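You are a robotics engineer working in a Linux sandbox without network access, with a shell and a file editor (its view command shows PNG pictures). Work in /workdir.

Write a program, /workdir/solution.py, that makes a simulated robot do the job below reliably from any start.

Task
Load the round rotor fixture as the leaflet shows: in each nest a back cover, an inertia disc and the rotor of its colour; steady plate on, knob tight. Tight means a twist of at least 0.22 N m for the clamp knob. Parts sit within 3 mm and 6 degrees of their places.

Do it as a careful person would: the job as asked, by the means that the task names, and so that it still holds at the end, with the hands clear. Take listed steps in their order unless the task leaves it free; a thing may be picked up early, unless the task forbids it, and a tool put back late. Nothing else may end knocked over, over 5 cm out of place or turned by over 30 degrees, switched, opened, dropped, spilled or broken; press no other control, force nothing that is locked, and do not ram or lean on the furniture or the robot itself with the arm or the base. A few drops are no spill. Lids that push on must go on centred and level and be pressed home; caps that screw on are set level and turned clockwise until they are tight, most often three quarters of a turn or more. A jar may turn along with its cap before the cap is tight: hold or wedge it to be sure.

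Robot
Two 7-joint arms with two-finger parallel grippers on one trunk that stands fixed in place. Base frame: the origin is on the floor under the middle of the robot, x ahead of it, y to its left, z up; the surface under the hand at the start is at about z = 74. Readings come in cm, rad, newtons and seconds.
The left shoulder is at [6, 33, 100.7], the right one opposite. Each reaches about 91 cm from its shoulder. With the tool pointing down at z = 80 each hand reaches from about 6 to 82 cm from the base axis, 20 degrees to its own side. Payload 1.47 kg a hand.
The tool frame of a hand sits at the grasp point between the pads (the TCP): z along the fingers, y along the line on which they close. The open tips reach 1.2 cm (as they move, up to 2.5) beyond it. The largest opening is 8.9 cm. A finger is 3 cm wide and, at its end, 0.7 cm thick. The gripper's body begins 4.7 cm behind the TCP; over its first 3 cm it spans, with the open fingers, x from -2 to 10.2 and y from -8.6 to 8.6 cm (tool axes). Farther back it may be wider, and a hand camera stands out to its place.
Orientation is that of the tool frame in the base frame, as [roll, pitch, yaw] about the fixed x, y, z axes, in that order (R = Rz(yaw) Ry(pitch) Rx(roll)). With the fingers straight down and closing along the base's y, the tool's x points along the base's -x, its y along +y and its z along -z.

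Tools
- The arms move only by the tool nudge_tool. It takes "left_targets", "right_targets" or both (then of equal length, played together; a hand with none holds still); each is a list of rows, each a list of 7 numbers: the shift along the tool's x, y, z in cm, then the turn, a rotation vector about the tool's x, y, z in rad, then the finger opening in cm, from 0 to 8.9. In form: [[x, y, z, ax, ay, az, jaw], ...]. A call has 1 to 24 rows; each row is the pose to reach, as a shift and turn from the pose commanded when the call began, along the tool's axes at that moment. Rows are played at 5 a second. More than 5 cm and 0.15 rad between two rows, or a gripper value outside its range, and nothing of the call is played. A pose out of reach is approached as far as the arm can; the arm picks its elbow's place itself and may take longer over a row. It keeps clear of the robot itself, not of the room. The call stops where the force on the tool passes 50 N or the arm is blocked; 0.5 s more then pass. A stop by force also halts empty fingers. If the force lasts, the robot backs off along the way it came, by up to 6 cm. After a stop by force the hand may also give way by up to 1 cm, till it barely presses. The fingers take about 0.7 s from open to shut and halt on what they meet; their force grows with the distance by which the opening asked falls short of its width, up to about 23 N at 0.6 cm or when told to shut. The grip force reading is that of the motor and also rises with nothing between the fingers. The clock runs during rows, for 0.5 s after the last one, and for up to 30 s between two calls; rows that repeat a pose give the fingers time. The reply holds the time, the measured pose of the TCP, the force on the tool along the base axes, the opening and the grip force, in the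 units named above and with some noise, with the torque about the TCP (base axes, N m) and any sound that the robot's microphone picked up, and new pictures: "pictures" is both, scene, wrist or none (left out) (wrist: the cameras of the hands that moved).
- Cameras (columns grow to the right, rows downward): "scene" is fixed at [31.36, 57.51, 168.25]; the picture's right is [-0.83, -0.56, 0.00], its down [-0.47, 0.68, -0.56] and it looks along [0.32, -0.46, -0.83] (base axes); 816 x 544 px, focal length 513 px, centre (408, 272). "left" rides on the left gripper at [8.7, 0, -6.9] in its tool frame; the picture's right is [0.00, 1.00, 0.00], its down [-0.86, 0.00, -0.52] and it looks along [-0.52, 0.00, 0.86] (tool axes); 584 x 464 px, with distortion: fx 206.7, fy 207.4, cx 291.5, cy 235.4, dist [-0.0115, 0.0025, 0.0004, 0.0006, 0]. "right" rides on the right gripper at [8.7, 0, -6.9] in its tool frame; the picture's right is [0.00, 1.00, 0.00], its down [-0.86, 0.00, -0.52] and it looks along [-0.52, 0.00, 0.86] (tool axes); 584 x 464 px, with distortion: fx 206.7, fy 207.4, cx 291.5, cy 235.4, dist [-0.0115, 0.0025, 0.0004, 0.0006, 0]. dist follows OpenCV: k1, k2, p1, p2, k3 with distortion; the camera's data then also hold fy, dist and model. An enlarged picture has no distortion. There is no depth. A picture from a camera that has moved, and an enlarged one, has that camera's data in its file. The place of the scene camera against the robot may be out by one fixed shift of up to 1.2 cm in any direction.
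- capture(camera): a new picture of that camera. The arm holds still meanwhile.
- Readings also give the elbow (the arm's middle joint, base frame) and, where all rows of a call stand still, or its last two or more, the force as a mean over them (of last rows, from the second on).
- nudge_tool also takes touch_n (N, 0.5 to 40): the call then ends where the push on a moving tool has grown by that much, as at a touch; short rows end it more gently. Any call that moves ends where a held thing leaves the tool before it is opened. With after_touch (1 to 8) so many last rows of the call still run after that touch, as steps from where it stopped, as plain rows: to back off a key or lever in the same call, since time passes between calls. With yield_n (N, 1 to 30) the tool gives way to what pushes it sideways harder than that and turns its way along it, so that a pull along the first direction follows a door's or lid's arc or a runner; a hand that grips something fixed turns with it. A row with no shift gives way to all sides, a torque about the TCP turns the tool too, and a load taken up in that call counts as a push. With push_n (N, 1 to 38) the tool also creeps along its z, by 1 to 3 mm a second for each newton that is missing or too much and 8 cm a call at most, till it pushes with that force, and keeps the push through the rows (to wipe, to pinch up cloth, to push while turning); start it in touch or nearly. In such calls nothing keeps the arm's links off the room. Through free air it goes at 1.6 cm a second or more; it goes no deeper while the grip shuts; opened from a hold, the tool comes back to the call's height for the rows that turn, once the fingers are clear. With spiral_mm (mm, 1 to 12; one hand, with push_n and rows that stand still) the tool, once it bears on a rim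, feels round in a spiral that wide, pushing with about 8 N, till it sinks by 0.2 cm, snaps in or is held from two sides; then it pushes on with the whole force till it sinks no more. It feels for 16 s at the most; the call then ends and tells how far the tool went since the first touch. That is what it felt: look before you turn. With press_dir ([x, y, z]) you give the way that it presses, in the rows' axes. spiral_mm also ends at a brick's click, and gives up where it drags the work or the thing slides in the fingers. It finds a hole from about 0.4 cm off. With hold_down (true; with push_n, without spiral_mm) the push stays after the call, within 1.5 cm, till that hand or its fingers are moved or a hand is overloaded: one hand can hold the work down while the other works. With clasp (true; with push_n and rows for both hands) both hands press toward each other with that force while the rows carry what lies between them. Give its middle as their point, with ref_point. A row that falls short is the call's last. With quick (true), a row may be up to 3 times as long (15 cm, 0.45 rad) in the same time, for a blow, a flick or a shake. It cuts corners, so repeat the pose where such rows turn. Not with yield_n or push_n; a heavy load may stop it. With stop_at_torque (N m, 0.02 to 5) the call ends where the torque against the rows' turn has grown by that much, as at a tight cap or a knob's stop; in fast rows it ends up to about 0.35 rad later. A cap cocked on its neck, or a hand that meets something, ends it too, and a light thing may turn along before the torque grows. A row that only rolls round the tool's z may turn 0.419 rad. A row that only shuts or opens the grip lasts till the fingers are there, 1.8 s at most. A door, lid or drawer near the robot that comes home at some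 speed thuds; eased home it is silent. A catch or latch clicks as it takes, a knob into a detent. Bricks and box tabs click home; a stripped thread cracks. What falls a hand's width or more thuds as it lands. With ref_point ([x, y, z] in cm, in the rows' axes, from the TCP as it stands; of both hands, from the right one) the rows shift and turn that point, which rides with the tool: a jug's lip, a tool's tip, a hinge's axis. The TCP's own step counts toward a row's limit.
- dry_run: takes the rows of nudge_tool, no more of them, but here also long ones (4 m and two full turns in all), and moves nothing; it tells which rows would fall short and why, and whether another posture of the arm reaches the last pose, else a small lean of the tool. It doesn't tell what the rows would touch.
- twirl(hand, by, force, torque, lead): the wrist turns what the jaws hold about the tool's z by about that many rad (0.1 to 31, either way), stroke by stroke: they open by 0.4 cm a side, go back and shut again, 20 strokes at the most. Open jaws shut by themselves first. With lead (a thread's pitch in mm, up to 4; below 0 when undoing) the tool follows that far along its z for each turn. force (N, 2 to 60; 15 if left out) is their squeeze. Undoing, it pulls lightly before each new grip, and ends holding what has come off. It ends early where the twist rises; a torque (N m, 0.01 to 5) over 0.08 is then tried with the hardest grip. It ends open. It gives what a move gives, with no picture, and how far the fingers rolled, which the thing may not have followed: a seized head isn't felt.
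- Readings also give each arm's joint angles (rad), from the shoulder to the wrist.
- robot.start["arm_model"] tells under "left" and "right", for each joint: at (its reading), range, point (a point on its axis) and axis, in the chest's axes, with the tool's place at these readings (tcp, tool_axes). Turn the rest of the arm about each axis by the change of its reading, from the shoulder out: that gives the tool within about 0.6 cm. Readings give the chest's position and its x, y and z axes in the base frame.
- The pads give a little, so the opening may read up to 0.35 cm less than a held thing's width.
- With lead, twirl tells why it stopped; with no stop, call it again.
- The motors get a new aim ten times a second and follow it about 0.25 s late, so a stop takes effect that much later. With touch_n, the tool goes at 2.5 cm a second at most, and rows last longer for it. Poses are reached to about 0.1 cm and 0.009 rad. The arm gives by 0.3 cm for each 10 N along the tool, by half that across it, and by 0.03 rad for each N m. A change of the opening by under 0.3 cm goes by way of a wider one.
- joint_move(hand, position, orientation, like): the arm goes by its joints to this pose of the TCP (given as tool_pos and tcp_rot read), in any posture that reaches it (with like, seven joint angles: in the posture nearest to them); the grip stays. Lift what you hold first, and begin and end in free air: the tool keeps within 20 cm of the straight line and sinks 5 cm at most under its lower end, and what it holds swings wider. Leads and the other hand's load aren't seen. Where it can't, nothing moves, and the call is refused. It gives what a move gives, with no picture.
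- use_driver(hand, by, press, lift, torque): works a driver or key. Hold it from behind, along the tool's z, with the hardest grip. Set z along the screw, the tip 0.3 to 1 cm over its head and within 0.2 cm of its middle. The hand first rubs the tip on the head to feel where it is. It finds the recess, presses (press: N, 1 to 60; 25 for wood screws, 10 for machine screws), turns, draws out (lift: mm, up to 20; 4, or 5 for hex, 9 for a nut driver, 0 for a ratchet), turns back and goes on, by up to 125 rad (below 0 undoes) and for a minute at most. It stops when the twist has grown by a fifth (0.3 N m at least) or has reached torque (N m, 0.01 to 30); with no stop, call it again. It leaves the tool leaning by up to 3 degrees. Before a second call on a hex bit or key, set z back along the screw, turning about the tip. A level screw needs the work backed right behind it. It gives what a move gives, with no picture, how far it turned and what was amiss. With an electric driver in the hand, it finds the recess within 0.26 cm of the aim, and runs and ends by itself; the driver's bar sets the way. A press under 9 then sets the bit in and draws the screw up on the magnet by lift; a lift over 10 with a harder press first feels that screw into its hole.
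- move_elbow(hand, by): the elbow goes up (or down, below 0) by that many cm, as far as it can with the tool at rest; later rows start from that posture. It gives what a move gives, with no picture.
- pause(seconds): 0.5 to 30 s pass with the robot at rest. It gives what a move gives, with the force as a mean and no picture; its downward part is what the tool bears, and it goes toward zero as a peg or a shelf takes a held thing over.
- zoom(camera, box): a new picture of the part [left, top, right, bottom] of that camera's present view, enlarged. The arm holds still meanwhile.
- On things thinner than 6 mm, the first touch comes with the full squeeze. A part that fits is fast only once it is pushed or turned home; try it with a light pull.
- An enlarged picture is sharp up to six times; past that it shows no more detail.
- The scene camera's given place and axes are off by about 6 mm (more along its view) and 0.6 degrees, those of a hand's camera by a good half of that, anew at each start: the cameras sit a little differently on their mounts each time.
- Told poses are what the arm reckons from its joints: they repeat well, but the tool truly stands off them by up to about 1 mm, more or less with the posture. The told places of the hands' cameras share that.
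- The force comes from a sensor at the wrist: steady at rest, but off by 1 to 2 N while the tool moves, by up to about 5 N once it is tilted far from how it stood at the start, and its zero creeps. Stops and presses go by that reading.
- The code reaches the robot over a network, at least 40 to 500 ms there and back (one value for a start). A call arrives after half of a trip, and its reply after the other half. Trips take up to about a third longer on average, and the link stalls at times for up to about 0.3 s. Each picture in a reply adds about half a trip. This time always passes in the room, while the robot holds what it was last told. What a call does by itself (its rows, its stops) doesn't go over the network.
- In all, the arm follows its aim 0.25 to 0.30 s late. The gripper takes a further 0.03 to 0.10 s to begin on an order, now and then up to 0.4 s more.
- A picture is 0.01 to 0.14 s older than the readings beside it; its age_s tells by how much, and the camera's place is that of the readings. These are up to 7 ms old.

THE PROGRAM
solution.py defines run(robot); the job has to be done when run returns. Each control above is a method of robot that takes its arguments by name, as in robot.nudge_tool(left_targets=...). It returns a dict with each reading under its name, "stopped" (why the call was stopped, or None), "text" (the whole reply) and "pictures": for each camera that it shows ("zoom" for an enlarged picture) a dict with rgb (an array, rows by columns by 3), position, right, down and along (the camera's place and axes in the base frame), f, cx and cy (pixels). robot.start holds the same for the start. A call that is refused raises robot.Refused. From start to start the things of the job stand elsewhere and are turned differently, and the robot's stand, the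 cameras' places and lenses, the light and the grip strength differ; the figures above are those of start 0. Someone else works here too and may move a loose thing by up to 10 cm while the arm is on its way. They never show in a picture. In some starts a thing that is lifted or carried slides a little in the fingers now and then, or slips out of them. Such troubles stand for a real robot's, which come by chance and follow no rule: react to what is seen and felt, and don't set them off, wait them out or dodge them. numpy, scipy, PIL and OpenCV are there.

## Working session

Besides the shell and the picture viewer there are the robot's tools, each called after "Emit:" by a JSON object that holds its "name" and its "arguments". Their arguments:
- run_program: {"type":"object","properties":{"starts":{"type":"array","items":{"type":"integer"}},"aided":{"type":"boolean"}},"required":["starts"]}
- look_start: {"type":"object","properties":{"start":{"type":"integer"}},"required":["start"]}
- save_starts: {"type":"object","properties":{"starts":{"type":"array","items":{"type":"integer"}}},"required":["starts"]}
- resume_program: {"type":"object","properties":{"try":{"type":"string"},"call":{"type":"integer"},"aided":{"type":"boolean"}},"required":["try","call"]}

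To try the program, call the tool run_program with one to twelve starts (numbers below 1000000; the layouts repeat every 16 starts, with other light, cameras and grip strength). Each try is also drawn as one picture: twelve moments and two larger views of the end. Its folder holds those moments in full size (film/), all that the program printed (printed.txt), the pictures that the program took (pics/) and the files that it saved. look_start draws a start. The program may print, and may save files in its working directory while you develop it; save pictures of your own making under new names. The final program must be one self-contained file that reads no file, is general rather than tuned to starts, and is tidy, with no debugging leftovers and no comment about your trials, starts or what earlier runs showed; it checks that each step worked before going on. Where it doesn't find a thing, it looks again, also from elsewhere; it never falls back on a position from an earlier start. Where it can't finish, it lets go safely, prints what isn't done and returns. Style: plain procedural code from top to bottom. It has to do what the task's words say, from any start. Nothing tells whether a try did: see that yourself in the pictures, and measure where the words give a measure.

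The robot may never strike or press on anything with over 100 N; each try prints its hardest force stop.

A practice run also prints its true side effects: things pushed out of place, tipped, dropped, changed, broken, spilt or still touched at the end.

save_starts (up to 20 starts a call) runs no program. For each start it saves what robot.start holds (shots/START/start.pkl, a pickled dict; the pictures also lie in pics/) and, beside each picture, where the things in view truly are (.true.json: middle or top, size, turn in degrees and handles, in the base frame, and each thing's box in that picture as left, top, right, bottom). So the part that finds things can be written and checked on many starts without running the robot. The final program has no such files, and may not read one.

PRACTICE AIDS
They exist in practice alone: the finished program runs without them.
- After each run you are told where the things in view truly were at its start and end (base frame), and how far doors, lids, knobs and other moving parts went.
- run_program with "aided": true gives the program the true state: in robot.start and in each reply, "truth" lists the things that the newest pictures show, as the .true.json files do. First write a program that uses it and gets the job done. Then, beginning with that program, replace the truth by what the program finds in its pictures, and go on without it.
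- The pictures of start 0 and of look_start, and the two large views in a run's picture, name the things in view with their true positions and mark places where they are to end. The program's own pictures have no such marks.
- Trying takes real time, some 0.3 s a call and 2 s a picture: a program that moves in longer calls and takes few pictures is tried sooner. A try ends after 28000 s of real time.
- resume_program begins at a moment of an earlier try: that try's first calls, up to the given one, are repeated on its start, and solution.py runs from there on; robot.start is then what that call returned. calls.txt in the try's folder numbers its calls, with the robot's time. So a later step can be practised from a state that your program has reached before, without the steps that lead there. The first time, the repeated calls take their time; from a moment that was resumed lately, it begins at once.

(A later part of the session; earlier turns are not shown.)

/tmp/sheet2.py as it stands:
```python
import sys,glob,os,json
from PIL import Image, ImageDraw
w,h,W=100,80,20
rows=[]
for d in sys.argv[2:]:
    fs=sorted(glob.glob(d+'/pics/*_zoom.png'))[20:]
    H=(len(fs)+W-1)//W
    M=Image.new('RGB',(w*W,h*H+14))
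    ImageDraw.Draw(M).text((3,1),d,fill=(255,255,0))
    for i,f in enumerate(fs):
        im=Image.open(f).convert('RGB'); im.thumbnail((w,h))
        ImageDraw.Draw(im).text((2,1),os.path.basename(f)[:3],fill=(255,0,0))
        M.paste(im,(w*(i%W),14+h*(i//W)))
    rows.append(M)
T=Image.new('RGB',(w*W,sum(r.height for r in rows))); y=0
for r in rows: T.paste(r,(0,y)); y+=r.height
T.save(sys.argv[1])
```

View /tmp/a.png

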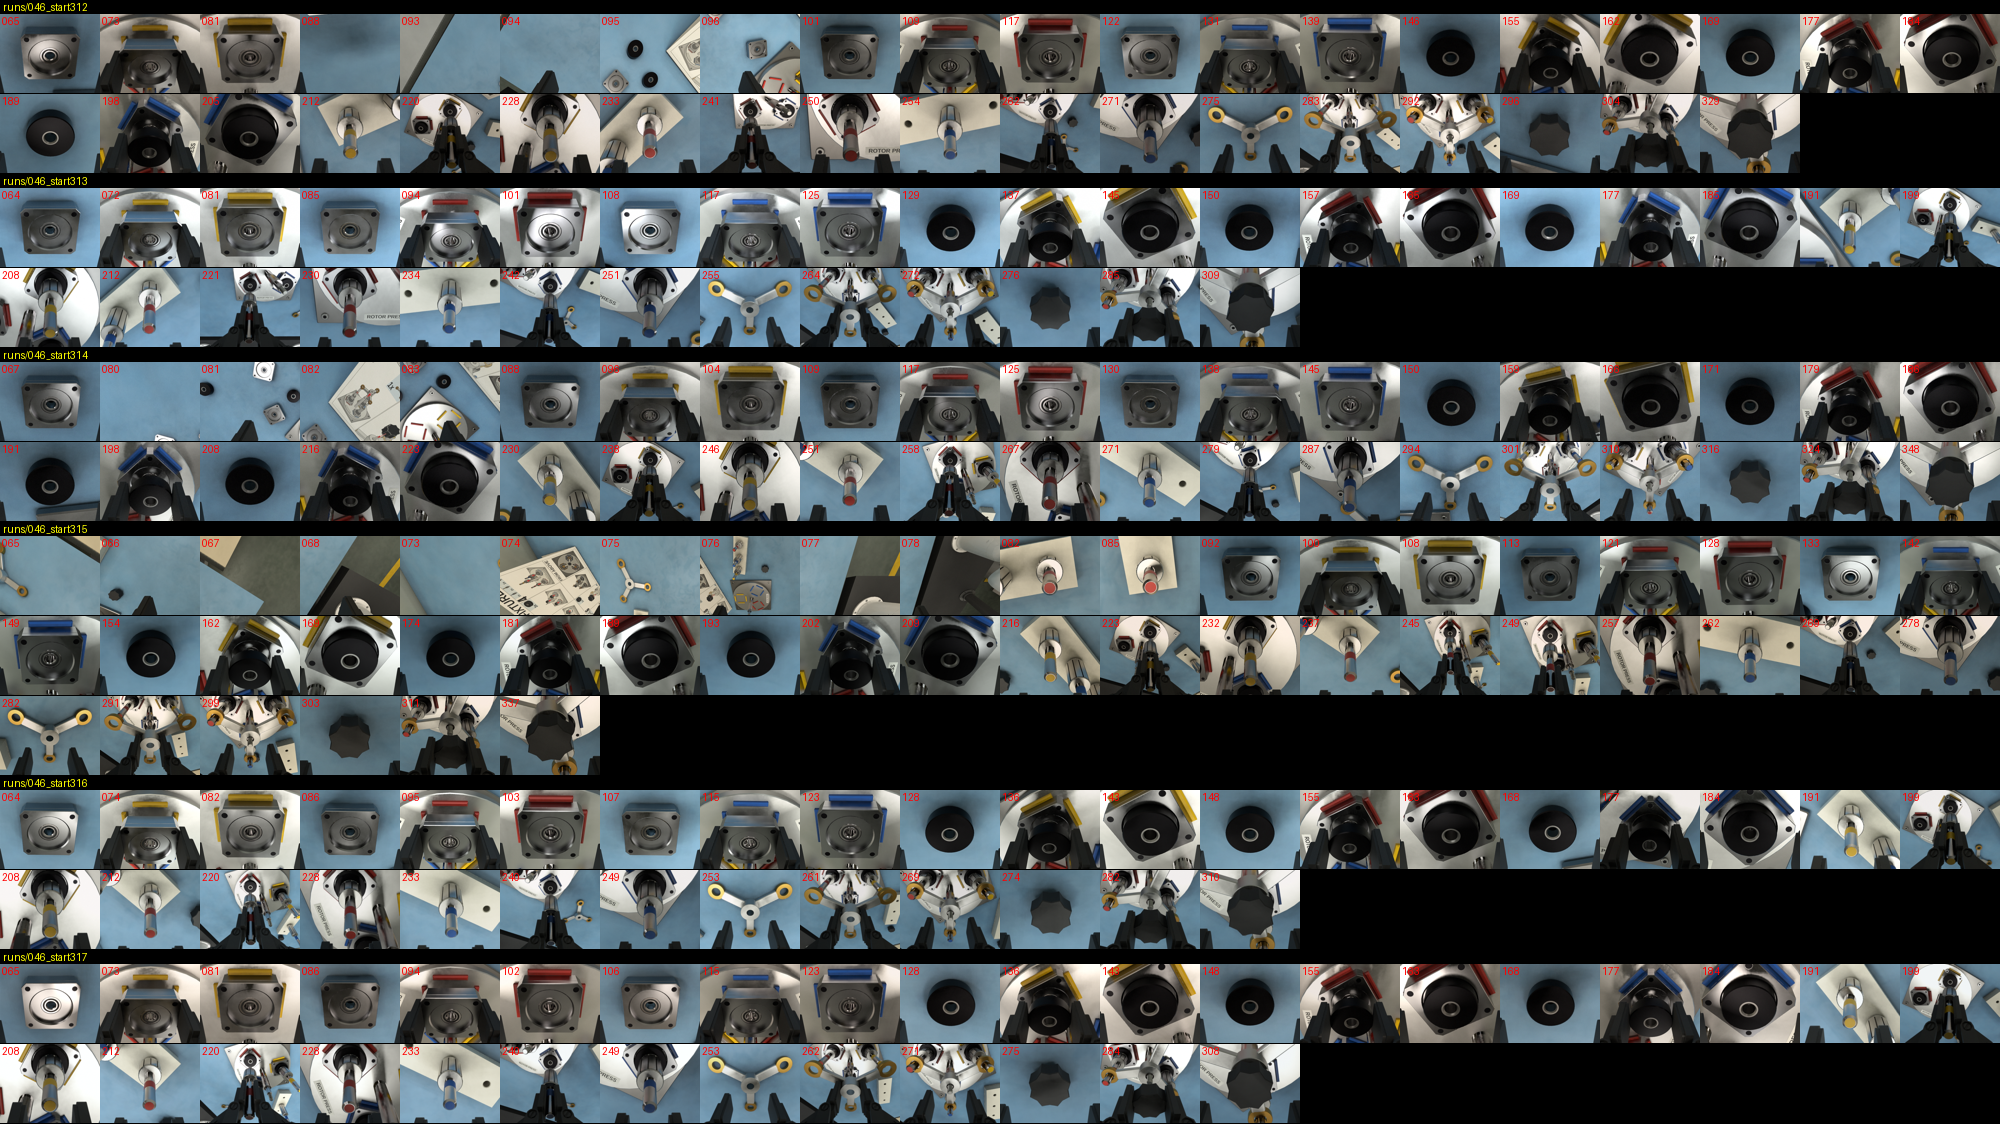

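View /tmp/b.png

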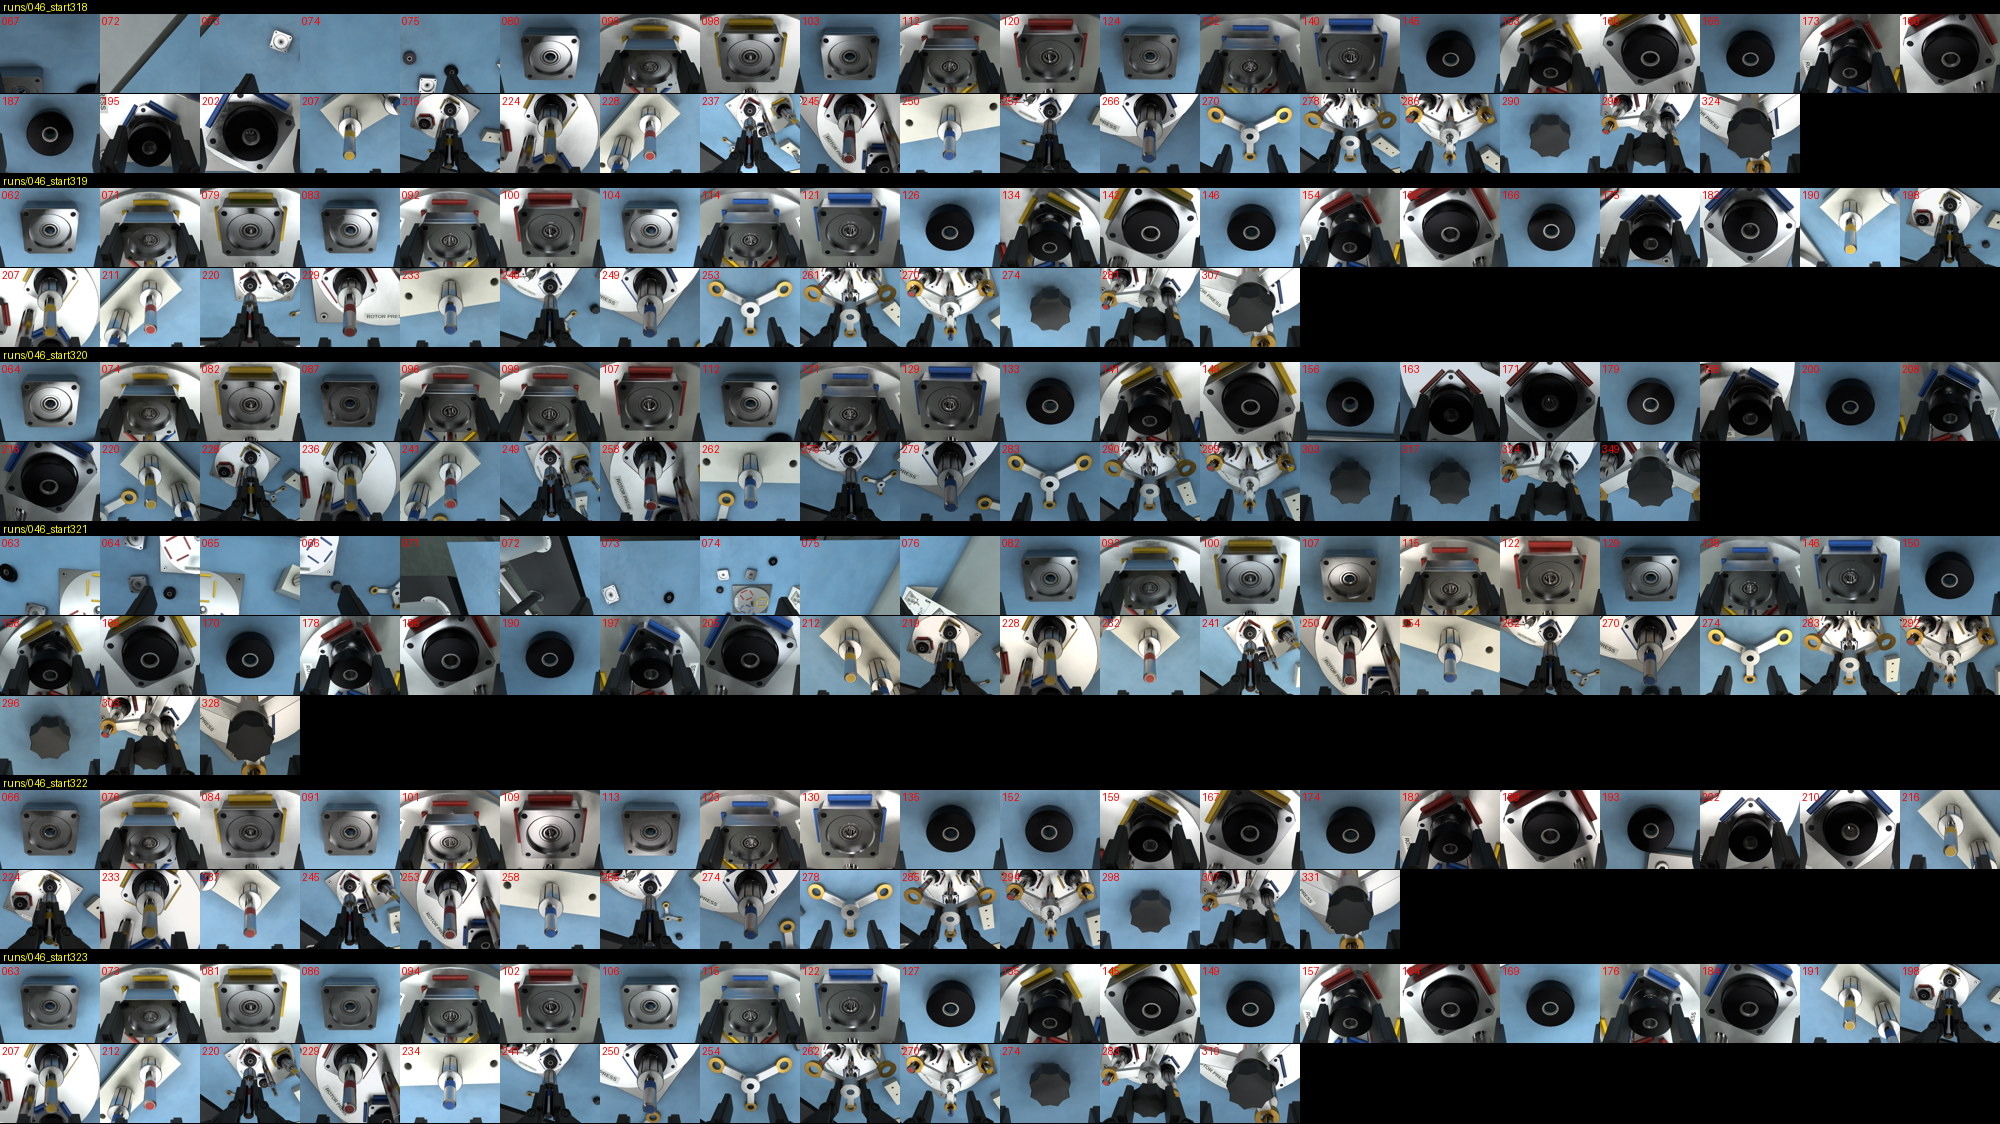

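Emit:
{"name": "run_program", "arguments": {"starts": [700008,700009,700010,700011,700012,700013,700014,700015,700016,700020,700021,700022], "aided": false}}

```text
start 700008: the program ran to its end; ended at 765 s after 307 calls; force stops 0; side effects: none; picture: runs/047_start700008/film.png
truly, at the start (base frame, cm): small back cover middle [51.7, 13.6, 74.9], turned -92.0 degrees; small inertia disc middle [45.7, -10.8, 74.7], turned 175.0 degrees; red banded short rotor middle [76.0, -35.3, 80.8], turned -70.0 degrees; small back cover middle [66.2, 13.9, 74.9], turned -130.0 degrees; small inertia disc middle [74.4, 25.3, 74.7], turned -119.0 degrees; yellow banded short rotor middle [71.9, -24.0, 80.8], turned -70.0 degrees; small back cover middle [59.4, 32.2, 74.9], turned -100.0 degrees; small inertia disc middle [77.2, 34.1, 74.7], turned 170.0 degrees; blue banded short rotor middle [74.0, -29.6, 80.8], turned -70.0 degrees; steady plate middle [44.9, -25.9, 75.1], turned 68.0 degrees; clamp knob middle [59.8, -20.6, 75.2], turned -92.0 degrees
truly, at the end (base frame, cm): small back cover middle [60.2, 1.2, 77.5], turned 30.0 degrees; small inertia disc middle [70.2, -4.4, 78.6], turned -178.0 degrees; red banded short rotor middle [60.3, 1.2, 83.2], turned -43.0 degrees; small back cover middle [60.1, -10.2, 77.5], turned 150.0 degrees; small inertia disc middle [60.3, 1.2, 78.6], turned -16.0 degrees; yellow banded short rotor middle [70.2, -4.4, 83.2], turned -33.0 degrees; small back cover middle [70.2, -4.4, 77.5], turned 180.0 degrees; small inertia disc middle [60.2, -10.2, 78.6], turned 153.0 degrees; blue banded short rotor middle [60.1, -10.2, 83.2], turned -44.0 degrees; steady plate middle [62.7, -5.9, 87.9],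 turned 150.0 degrees; clamp knob middle [63.5, -4.5, 90.2], turned -19.0 degrees
The fixture is loaded and the knob is tight.

start 700009: the program ran to its end; ended at 693 s after 295 calls; force stops 0; side effects: none; picture: runs/047_start700009/film.png
truly, at the start (base frame, cm): small back cover middle [67.6, 15.5, 74.9], turned -60.0 degrees; small inertia disc middle [69.1, 25.9, 74.7], turned -122.0 degrees; red banded short rotor middle [64.5, -33.4, 80.8], turned -80.0 degrees; small back cover middle [46.4, 22.0, 74.9], turned -81.0 degrees; small inertia disc middle [56.9, 12.2, 74.7], turned 106.0 degrees; yellow banded short rotor middle [62.3, -21.6, 80.8], turned -80.0 degrees; small back cover middle [59.2, 35.4, 74.9], turned 175.0 degrees; small inertia disc middle [34.3, 22.7, 74.7], turned -148.0 degrees; blue banded short rotor middle [63.4, -27.5, 80.8], turned -80.0 degrees; steady plate middle [42.4, -27.1, 75.1], turned 165.0 degrees; clamp knob middle [60.3, -42.4, 75.2], turned 20.0 degrees
truly, at the end (base frame, cm): small back cover middle [55.2, -10.2, 77.5], turned -120.0 degrees; small inertia disc middle [65.2, -4.5, 78.6], turned -152.0 degrees; red banded short rotor middle [55.2, 1.2, 83.2], turned 9.0 degrees; small back cover middle [55.2, 1.2, 77.5], turned 30.0 degrees; small inertia disc middle [55.2, 1.2, 78.6], turned -164.0 degrees; yellow banded short rotor middle [65.2, -4.5, 83.2], turned -20.0 degrees; small back cover middle [65.2, -4.5, 77.5], turned -180.0 degrees; small inertia disc middle [55.3, -10.3, 78.6], turned 138.0 degrees; blue banded short rotor middle [55.2, -10.3, 83.2], turned -48.0 degrees; steady plate middle [60.2, -4.5, 87.9], turned -89.0 degrees; clamp knob middle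 [58.5, -4.5, 90.2], turned 27.0 degrees
The fixture is loaded and the knob is tight.

start 700010: the program ran to its end; ended at 744 s after 307 calls; force stops 0; side effects: none; picture: runs/047_start700010/film.png
truly, at the start (base frame, cm): small back cover middle [72.2, 31.1, 74.9], turned -103.0 degrees; small inertia disc middle [73.4, 20.0, 74.7], turned 107.0 degrees; red banded short rotor middle [60.0, -25.7, 80.8], turned -110.0 degrees; small back cover middle [51.9, 29.7, 74.9], turned -116.0 degrees; small inertia disc middle [60.6, 28.7, 74.7], turned -57.0 degrees; yellow banded short rotor middle [64.0, -14.4, 80.8], turned -110.0 degrees; small back cover middle [56.2, 50.6, 74.9], turned -150.0 degrees; small inertia disc middle [44.9, 51.5, 74.7], turned 15.0 degrees; blue banded short rotor middle [62.0, -20.0, 80.8], turned -110.0 degrees; steady plate middle [46.6, -7.9, 75.1], turned -3.0 degrees; clamp knob middle [46.5, -22.3, 75.2], turned -127.0 degrees; short rotor holder middle [62.0, -20.0, 75.4], turned -110.0 degrees
truly, at the end (base frame, cm): small back cover middle [55.2, 16.2, 77.5], turned 30.0 degrees; small inertia disc middle [55.2, 4.7, 78.6], turned 22.0 degrees; red banded short rotor middle [55.2, 16.2, 83.2], turned -32.0 degrees; small back cover middle [55.2, 4.7, 77.5], turned 150.0 degrees; small inertia disc middle [55.2, 16.2, 78.6], turned 32.0 degrees; yellow banded short rotor middle [65.2, 10.5, 83.2], turned -114.0 degrees; small back cover middle [65.1, 10.5, 77.5], turned 180.0 degrees; small inertia disc middle [65.2, 10.5, 78.6], turned -46.0 degrees; blue banded short rotor middle [55.2, 4.7, 83.2], turned -81.0 degrees; steady plate middle [57.7, 11.9, 87.9], turned 30.0 degrees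; clamp knob middle [58.5, 10.5, 90.2], turned -154.0 degrees
The fixture is loaded and the knob is tight.

start 700011: the program ran to its end; ended at 690 s after 286 calls; force stops 0; side effects: none; picture: runs/047_start700011/film.png
truly, at the start (base frame, cm): small back cover middle [72.6, 22.5, 74.9], turned 7.0 degrees; small inertia disc middle [60.1, 21.1, 74.7], turned 178.0 degrees; red banded short rotor middle [61.1, -30.9, 80.8], turned -100.0 degrees; small back cover middle [50.5, 23.1, 74.9], turned -122.0 degrees; small inertia disc middle [64.9, 29.0, 74.7], turned -88.0 degrees; yellow banded short rotor middle [63.2, -19.1, 80.8], turned -100.0 degrees; small back cover middle [56.4, 38.2, 74.9], turned -78.0 degrees; small inertia disc middle [65.3, 40.2, 74.7], turned -44.0 degrees; blue banded short rotor middle [62.1, -25.0, 80.8], turned -100.0 degrees; steady plate middle [64.4, -45.1, 75.1], turned -158.0 degrees; clamp knob middle [50.5, -18.3, 75.2], turned 7.0 degrees
truly, at the end (base frame, cm): small back cover middle [55.2, -5.2, 77.5], turned -120.0 degrees; small inertia disc middle [55.3, -5.3, 78.6], turned 96.0 degrees; red banded short rotor middle [55.3, 6.3, 83.2], turned -58.0 degrees; small back cover middle [55.2, 6.3, 77.5], turned 30.0 degrees; small inertia disc middle [55.3, 6.3, 78.6], turned 2.0 degrees; yellow banded short rotor middle [65.2, 0.5, 83.2], turned -105.0 degrees; small back cover middle [65.2, 0.5, 77.5], turned -90.0 degrees; small inertia disc middle [65.2, 0.5, 78.6], turned -103.0 degrees; blue banded short rotor middle [55.3, -5.3, 83.2], turned -73.0 degrees; steady plate middle [60.2, 0.5, 87.9], turned -90.0 degrees; clamp knob middle [58.5, 0.5, 90.2], turned -16.0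 degrees
The fixture is loaded and the knob is tight.

start 700012: the program ran to its end; ended at 734 s after 318 calls; force stops 0; side effects: none; picture: runs/047_start700012/film.png
truly, at the start (base frame, cm): small back cover middle [41.8, 17.5, 74.9], turned -83.0 degrees; small inertia disc middle [74.2, 12.1, 74.7], turned -173.0 degrees; red banded short rotor middle [67.4, -27.0, 80.8], turned -114.0 degrees; small back cover middle [52.7, 23.5, 74.9], turned -108.0 degrees; small inertia disc middle [62.0, 24.6, 74.7], turned -48.0 degrees; yellow banded short rotor middle [72.4, -16.1, 80.8], turned -114.0 degrees; small back cover middle [50.6, 42.8, 74.9], turned -58.0 degrees; small inertia disc middle [64.2, 34.8, 74.7], turned 124.0 degrees; blue banded short rotor middle [69.9, -21.5, 80.8], turned -114.0 degrees; steady plate middle [47.3, -23.1, 75.1], turned 63.0 degrees; clamp knob middle [65.7, -36.6, 75.2], turned 8.0 degrees
truly, at the end (base frame, cm): small back cover middle [55.3, -5.2, 77.5], turned 150.0 degrees; small inertia disc middle [55.3, -5.1, 78.6], turned -111.0 degrees; red banded short rotor middle [55.2, 6.2, 83.2], turned -60.0 degrees; small back cover middle [55.2, 6.2, 77.5], turned 30.0 degrees; small inertia disc middle [55.2, 6.2, 78.6], turned 54.0 degrees; yellow banded short rotor middle [65.2, 0.5, 83.2], turned -103.0 degrees; small back cover middle [65.2, 0.5, 77.5], turned -90.0 degrees; small inertia disc middle [65.2, 0.5, 78.6], turned 98.0 degrees; blue banded short rotor middle [55.3, -5.1, 83.2], turned -90.0 degrees; steady plate middle [57.7, 2.0, 87.9], turned 30.0 degrees; clamp knob middle [58.5, 0.5, 90.2], turned -19.0 degrees
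The fixture is loaded and the knob is tight.

start 700013: the program ran to its end; ended at 699 s after 303 calls; force stops 0; side effects: none; picture: runs/047_start700013/film.png
truly, at the start (base frame, cm): small back cover middle [52.0, 25.5, 74.9], turned 116.0 degrees; small inertia disc middle [69.6, 29.6, 74.7], turned 63.0 degrees; red banded short rotor middle [63.1, -24.8, 80.8], turned -107.0 degrees; small back cover middle [58.5, 38.3, 74.9], turned -85.0 degrees; small inertia disc middle [45.3, 37.3, 74.7], turned 107.0 degrees; yellow banded short rotor middle [66.6, -13.3, 80.8], turned -107.0 degrees; small back cover middle [47.5, 48.7, 74.9], turned -24.0 degrees; small inertia disc middle [57.2, 48.1, 74.7], turned -103.0 degrees; blue banded short rotor middle [64.9, -19.1, 80.8], turned -107.0 degrees; steady plate middle [38.3, -15.4, 75.1], turned -46.0 degrees; clamp knob middle [53.0, -32.6, 75.2], turned 144.0 degrees
truly, at the end (base frame, cm): small back cover middle [55.2, -0.3, 77.5], turned -30.0 degrees; small inertia disc middle [55.3, -0.3, 78.6], turned -23.0 degrees; red banded short rotor middle [55.2, 11.2, 83.2], turned -67.0 degrees; small back cover middle [55.2, 11.2, 77.5], turned 30.0 degrees; small inertia disc middle [55.2, 11.2, 78.6], turned -169.0 degrees; small back cover middle [65.2, 5.5, 77.5], turned -90.0 degrees; small inertia disc middle [65.2, 5.5, 78.6], turned -165.0 degrees; blue banded short rotor middle [55.2, -0.3, 83.2], turned -97.0 degrees; steady plate middle [57.7, 6.9, 87.9], turned 30.0 degrees; clamp knob middle [58.5, 5.5, 90.2], turned 163.0 degrees
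The fixture is loaded and the knob is tight.

start 700014: the program ran to its end; ended at 710 s after 277 calls; force stops 0; side effects: none; picture: runs/047_start700014/film.png
truly, at the start (base frame, cm): small back cover middle [44.2, 17.5, 74.9], turned -108.0 degrees; small inertia disc middle [75.9, -3.2, 74.7], turned -90.0 degrees; red banded short rotor middle [66.2, -34.6, 80.8], turned -70.0 degrees; small back cover middle [59.6, 21.9, 74.9], turned -135.0 degrees; small inertia disc middle [68.7, 20.4, 74.7], turned 95.0 degrees; yellow banded short rotor middle [62.1, -23.4, 80.8], turned -70.0 degrees; small back cover middle [65.4, 41.5, 74.9], turned 26.0 degrees; small inertia disc middle [61.3, 33.2, 74.7], turned 58.0 degrees; blue banded short rotor middle [64.1, -29.0, 80.8], turned -70.0 degrees; steady plate middle [34.8, -8.1, 75.1], turned 12.0 degrees; clamp knob middle [48.5, -49.5, 75.2], turned 33.0 degrees
truly, at the end (base frame, cm): small back cover middle [55.2, -5.3, 77.5], turned 150.0 degrees; small inertia disc middle [55.2, -5.3, 78.6], turned -98.0 degrees; red banded short rotor middle [55.2, 6.2, 83.2], turned 31.0 degrees; small back cover middle [55.2, 6.3, 77.5], turned 30.0 degrees; small inertia disc middle [55.2, 6.2, 78.6], turned -160.0 degrees; yellow banded short rotor middle [65.2, 0.5, 83.2], turned -12.0 degrees; small back cover middle [65.2, 0.5, 77.5], turned 0.0 degrees; small inertia disc middle [65.2, 0.5, 78.6], turned 29.0 degrees; blue banded short rotor middle [55.2, -5.2, 83.2], turned -49.0 degrees; steady plate middle [57.7, 2.0, 87.9], turned 30.0 degrees; clamp knob middle [58.5, 0.5, 90.2], turned 72.0 degrees
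The fixture is loaded and the knob is tight.

start 700015: the program ran to its end; ended at 703 s after 322 calls; force stops 0; side effects: none; picture: runs/047_start700015/film.png
truly, at the start (base frame, cm): small back cover middle [58.3, 20.0, 74.9], turned -76.0 degrees; small inertia disc middle [43.1, 16.0, 74.7], turned -151.0 degrees; red banded short rotor middle [71.0, -36.3, 80.8], turned -75.0 degrees; small back cover middle [70.9, 29.4, 74.9], turned -81.0 degrees; small inertia disc middle [76.0, 11.7, 74.7], turned -125.0 degrees; yellow banded short rotor middle [68.0, -24.7, 80.8], turned -75.0 degrees; small back cover middle [60.0, 39.3, 74.9], turned -157.0 degrees; small inertia disc middle [49.8, 32.6, 74.7], turned 136.0 degrees; blue banded short rotor middle [69.5, -30.5, 80.8], turned -75.0 degrees; steady plate middle [43.4, -25.4, 75.1], turned -96.0 degrees; clamp knob middle [54.9, -31.5, 75.2], turned -32.0 degrees; short rotor holder middle [69.5, -30.5, 75.4], turned -75.0 degrees
truly, at the end (base frame, cm): small back cover middle [55.2, -10.2, 77.5], turned 150.0 degrees; small inertia disc middle [55.2, 1.2, 78.6], turned -38.0 degrees; red banded short rotor middle [55.2, 1.2, 83.2], turned -46.0 degrees; small back cover middle [55.2, 1.2, 77.5], turned 30.0 degrees; small inertia disc middle [55.3, -10.2, 78.6], turned 144.0 degrees; yellow banded short rotor middle [65.2, -4.6, 83.2], turned -9.0 degrees; small back cover middle [65.2, -4.5, 77.5], turned -180.0 degrees; small inertia disc middle [65.2, -4.5, 78.6], turned 160.0 degrees; blue banded short rotor middle [55.2, -10.2, 83.2], turned -51.0 degrees; steady plate middle [60.2, -4.5, 87.9], turned -90.0 degrees; clamp knob middle [58.5, -4.5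, 90.2], turned -20.0 degrees
The fixture is loaded and the knob is tight.

start 700016: the program ran to its end; ended at 704 s after 302 calls; force stops 0; side effects: none; picture: runs/047_start700016/film.png
truly, at the start (base frame, cm): small back cover middle [66.7, 22.5, 74.9], turned -89.0 degrees; small inertia disc middle [73.4, -2.6, 74.7], turned -49.0 degrees; red banded short rotor middle [64.9, -34.3, 80.8], turned -92.0 degrees; small back cover middle [55.7, 33.1, 74.9], turned -116.0 degrees; small inertia disc middle [59.3, 18.4, 74.7], turned -73.0 degrees; yellow banded short rotor middle [65.3, -22.3, 80.8], turned -92.0 degrees; small back cover middle [60.7, 43.3, 74.9], turned -56.0 degrees; small inertia disc middle [33.9, 33.3, 74.7], turned 99.0 degrees; blue banded short rotor middle [65.1, -28.3, 80.8], turned -92.0 degrees; steady plate middle [50.9, -20.8, 75.1], turned 14.0 degrees; clamp knob middle [77.3, -27.2, 75.2], turned -112.0 degrees
truly, at the end (base frame, cm): small back cover middle [55.3, -5.2, 77.5], turned 150.0 degrees; small inertia disc middle [55.2, 6.3, 78.6], turned -78.0 degrees; red banded short rotor middle [55.2, 6.3, 83.2], turned 13.0 degrees; small back cover middle [55.2, 6.3, 77.5], turned 30.0 degrees; small inertia disc middle [65.2, 0.5, 78.6], turned -94.0 degrees; yellow banded short rotor middle [65.2, 0.5, 83.2], turned -111.0 degrees; small back cover middle [65.2, 0.5, 77.5], turned -90.0 degrees; small inertia disc middle [55.3, -5.2, 78.6], turned -17.0 degrees; blue banded short rotor middle [55.3, -5.2, 83.2], turned -73.0 degrees; steady plate middle [57.7, 2.0, 87.9], turned 30.0 degrees; clamp knob middle [58.5, 0.5, 90.2], turned -155.0 degrees
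The fixture is loaded and the knob is tight.

start 700020: the program ran to its end; ended at 917 s after 324 calls; force stops 0; side effects: none; picture: runs/047_start700020/film.png
truly, at the start (base frame, cm): small back cover middle [52.2, 18.3, 74.9], turned -62.0 degrees; small inertia disc middle [64.2, 17.7, 74.7], turned -61.0 degrees; red banded short rotor middle [70.2, -34.1, 80.8], turned -88.0 degrees; small back cover middle [68.3, 27.1, 74.9], turned -148.0 degrees; small inertia disc middle [71.9, 18.1, 74.7], turned -59.0 degrees; yellow banded short rotor middle [69.7, -22.1, 80.8], turned -88.0 degrees; small back cover middle [51.7, 43.1, 74.9], turned 128.0 degrees; small inertia disc middle [54.4, 32.9, 74.7], turned -17.0 degrees; blue banded short rotor middle [70.0, -28.1, 80.8], turned -88.0 degrees; steady plate middle [34.4, -25.7, 75.1], turned 127.0 degrees; clamp knob middle [54.2, -42.6, 75.2], turned 173.0 degrees; short rotor holder middle [70.0, -28.1, 75.4], turned -88.0 degrees
truly, at the end (base frame, cm): small back cover middle [55.1, -5.2, 77.5], turned 150.0 degrees; small inertia disc middle [55.2, -5.2, 78.6], turned -140.0 degrees; red banded short rotor middle [55.3, 6.2, 83.2], turned 74.0 degrees; small back cover middle [55.3, 6.2, 77.5], turned -60.0 degrees; small inertia disc middle [55.3, 6.2, 78.6], turned 38.0 degrees; yellow banded short rotor middle [65.2, 0.5, 83.2], turned -102.0 degrees; small back cover middle [65.2, 0.5, 77.5], turned 90.0 degrees; small inertia disc middle [65.2, 0.5, 78.6], turned -47.0 degrees; blue banded short rotor middle [55.2, -5.2, 83.2], turned -65.0 degrees; steady plate middle [57.7, -0.9, 87.9], turned 150.0 degrees; clamp knob middle [58.5, 0.5, 90.2], turned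 -155.0 degrees
The fixture is loaded and the knob is tight.

start 700021: the program ran to its end; ended at 709 s after 271 calls; force stops 0; side effects: none; picture: runs/047_start700021/film.png
truly, at the start (base frame, cm): small back cover middle [51.6, 20.1, 74.9], turned -84.0 degrees; small inertia disc middle [66.9, 19.2, 74.7], turned -170.0 degrees; red banded short rotor middle [68.9, -28.4, 80.8], turned -74.0 degrees; small back cover middle [52.1, 32.0, 74.9], turned -68.0 degrees; small inertia disc middle [72.9, 27.7, 74.7], turned -121.0 degrees; yellow banded short rotor middle [65.7, -16.8, 80.8], turned -74.0 degrees; small back cover middle [54.1, 45.3, 74.9], turned -9.0 degrees; small inertia disc middle [37.0, 35.4, 74.7], turned 134.0 degrees; blue banded short rotor middle [67.3, -22.6, 80.8], turned -74.0 degrees; steady plate middle [47.5, -28.9, 75.1], turned 29.0 degrees; clamp knob middle [55.6, -48.2, 75.2], turned 38.0 degrees
truly, at the end (base frame, cm): small back cover middle [55.2, -5.2, 77.5], turned 150.0 degrees; small inertia disc middle [55.2, -5.1, 78.6], turned 107.0 degrees; red banded short rotor middle [55.2, 6.2, 83.2], turned 10.0 degrees; small back cover middle [55.2, 6.2, 77.5], turned 30.0 degrees; small inertia disc middle [65.2, 0.6, 78.6], turned -70.0 degrees; yellow banded short rotor middle [65.2, 0.6, 83.2], turned -105.0 degrees; small back cover middle [65.2, 0.6, 77.5], turned 0.0 degrees; small inertia disc middle [55.2, 6.2, 78.6], turned -144.0 degrees; blue banded short rotor middle [55.2, -5.1, 83.2], turned -54.0 degrees; steady plate middle [57.7, 2.0, 87.9], turned 30.0 degrees; clamp knob middle [58.5, 0.5, 90.2], turned 73.0 degrees
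The fixture is loaded and the knob is tight.

start 700022: the program ran to its end; ended at 797 s after 327 calls; force stops 0; side effects: none; picture: runs/047_start700022/film.png
truly, at the start (base frame, cm): small back cover middle [54.0, 13.2, 74.9], turned -92.0 degrees; small inertia disc middle [67.6, 14.6, 74.7], turned -59.0 degrees; red banded short rotor middle [73.7, -38.7, 80.8], turned -103.0 degrees; small back cover middle [54.8, 23.9, 74.9], turned 113.0 degrees; small inertia disc middle [66.5, 27.3, 74.7], turned -97.0 degrees; yellow banded short rotor middle [76.4, -27.0, 80.8], turned -103.0 degrees; small back cover middle [72.4, 38.4, 74.9], turned -176.0 degrees; small inertia disc middle [49.4, 39.2, 74.7], turned 154.0 degrees; blue banded short rotor middle [75.0, -32.8, 80.8], turned -103.0 degrees; steady plate middle [55.2, -24.8, 75.1], turned 106.0 degrees; clamp knob middle [56.1, -49.8, 75.2], turned -138.0 degrees
truly, at the end (base frame, cm): small back cover middle [70.2, -4.5, 77.5], turned -90.0 degrees; small inertia disc middle [60.3, -10.2, 78.6], turned -164.0 degrees; red banded short rotor middle [60.2, 1.2, 83.2], turned -132.0 degrees; small back cover middle [60.2, -10.2, 77.5], turned -30.0 degrees; small inertia disc middle [60.3, 1.2, 78.6], turned 4.0 degrees; yellow banded short rotor middle [70.2, -4.5, 83.2], turned -118.0 degrees; small back cover middle [60.2, 1.2, 77.5], turned -60.0 degrees; small inertia disc middle [70.2, -4.5, 78.6], turned -11.0 degrees; blue banded short rotor middle [60.2, -10.3, 83.2], turned -75.0 degrees; steady plate middle [62.7, -5.9, 87.9], turned 150.0 degrees; clamp knob middle [63.5, -4.5, 90.2], turned -110.0 degrees
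The fixture is loaded and the knob is tight.
```

```bash
cd /workdir && ls runs/047_start700013/film runs/047_start700013/pics | tr '\n' ' ' && python3 /tmp/sheet2.py /tmp/a.png runs/047_start70000[89] runs/047_start70001[0-3] && python3 /tmp/sheet2.py /tmp/b.png runs/047_start70001[4-6] runs/047_start70002*
```

```text
runs/047_start700013/film: 00_0s.png 01_28s.png 02_72s.png 03_93s.png 04_169s.png 05_201s.png 06_255s.png 07_301s.png 08_377s.png 09_445s.png 10_595s.png 11_699s.png  runs/047_start700013/pics: 000_left.json 000_left.png 000_right.json 000_right.png 000_scene.json 000_scene.png 008_zoom.json 008_zoom.png 009_zoom.json 009_zoom.png 010_zoom.json 010_zoom.png 011_zoom.json 011_zoom.png 012_zoom.json 012_zoom.png 013_zoom.json 013_zoom.png 018_zoom.json 018_zoom.png 019_zoom.json 019_zoom.png 020_zoom.json 020_zoom.png 021_zoom.json 021_zoom.png 022_zoom.json 022_zoom.png 023_zoom.json 023_zoom.png 028_zoom.json 028_zoom.png 032_zoom.json 032_zoom.png 036_zoom.json 036_zoom.png 039_zoom.json 039_zoom.png 047_zoom.json 047_zoom.png 051_zoom.json 051_zoom.png 054_zoom.json 054_zoom.png 058_zoom.json 058_zoom.png 063_zoom.json 063_zoom.png 065_zoom.json 065_zoom.png 066_zoom.json 066_zoom.png 067_zoom.json 067_zoom.png 072_zoom.json 072_zoom.png 073_zoom.json 073_zoom.png 074_zoom.json 074_zoom.png 075_zoom.json 075_zoom.png 076_zoom.json 076_zoom.png 077_zoom.json 077_zoom.png 082_zoom.json 082_zoom.png 091_zoom.json 091_zoom.png 099_zoom.json 099_zoom.png 104_zoom.json 104_zoom.png 112_zoom.json 112_zoom.png 119_zoom.json 119_zoom.png 124_zoom.json 124_zoom.png 133_zoom.json 133_zoom.png 140_zoom.json 140_zoom.png 145_zoom.json 145_zoom.png 149_zoom.json 149_zoom.png 150_zoom.json 150_zoom.png 151_zoom.json 151_zoom.png 152_zoom.json 152_zoom.png 157_zoom.json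 157_zoom.png 165_zoom.json 165_zoom.png 173_zoom.json 173_zoom.png 177_zoom.json 177_zoom.png 185_zoom.json 185_zoom.png 192_zoom.json 192_zoom.png 197_zoom.json 197_zoom.png 206_zoom.json 206_zoom.png 213_zoom.json 213_zoom.png 220_zoom.json 220_zoom.png 227_zoom.json 227_zoom.png 236_zoom.json 236_zoom.png 240_zoom.json 240_zoom.png 248_zoom.json 248_zoom.png 257_zoom.json 257_zoom.png 261_zoom.json 261_zoom.png 268_zoom.json 268_zoom.png 277_zoom.json 277_zoom.png 281_zoom.json 281_zoom.png 290_zoom.json 290_zoom.png 298_zoom.json 298_zoom.png 302_zoom.json 302_zoom.png 311_zoom.json 311_zoom.png 336_zoom.json 336_zoom.png 
```

View /workdir/runs/047_start700013/film.png

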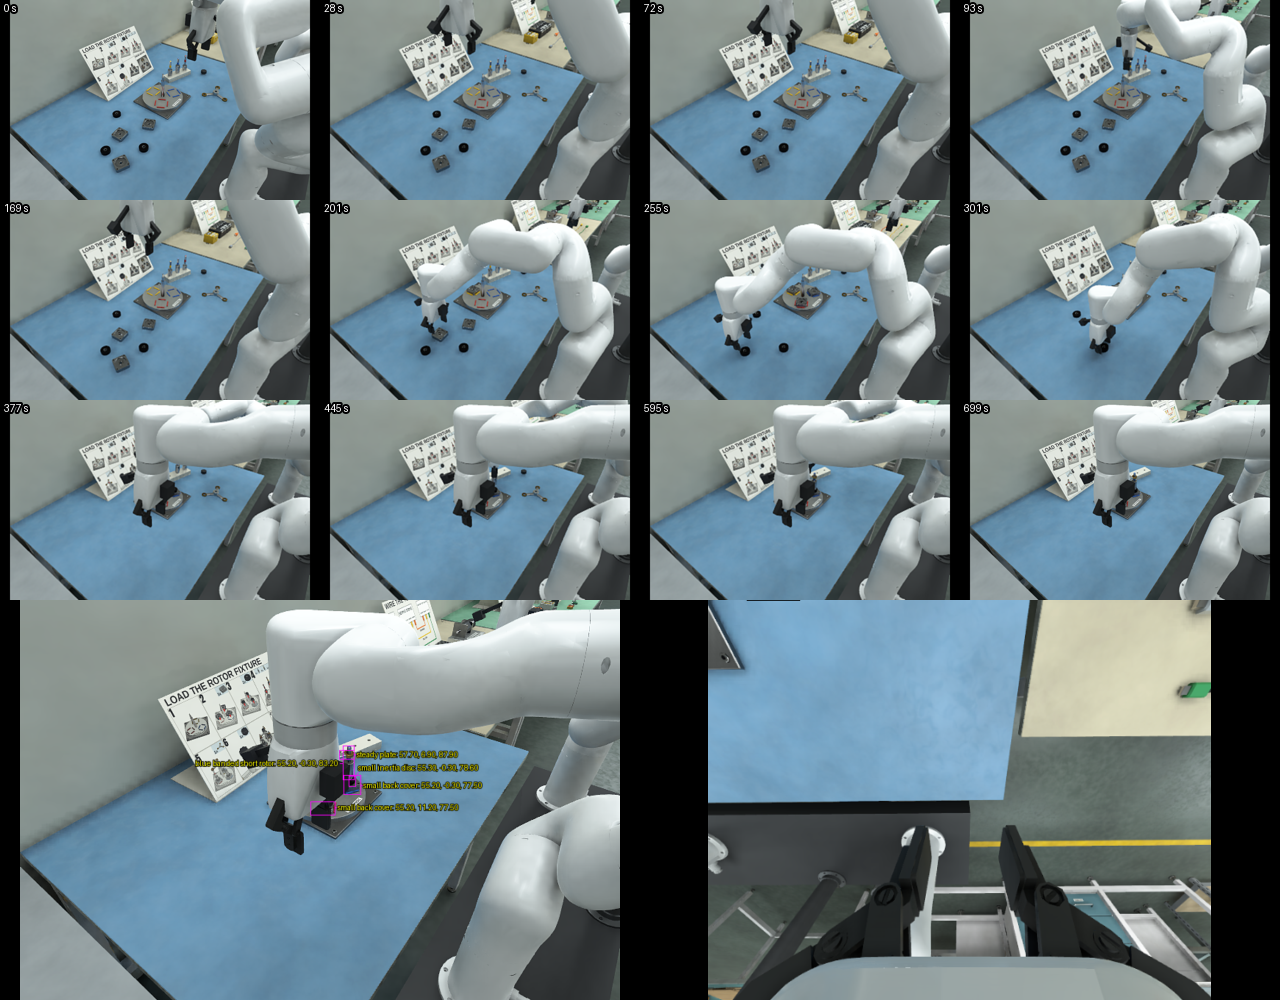

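```bash
cd /workdir && python3 -c "
from PIL import Image
d='runs/047_start700013/pics/'
ims=[Image.open(d+n+'_zoom.png').convert('RGB') for n in ('236','298','311')]
for i in ims: i.thumbnail((560,450))
M=Image.new('RGB',(1680,450))
for k,i in enumerate(ims): M.paste(i,(560*k,0))
M.save('/tmp/y.png')"
```

```text
(no output)
```

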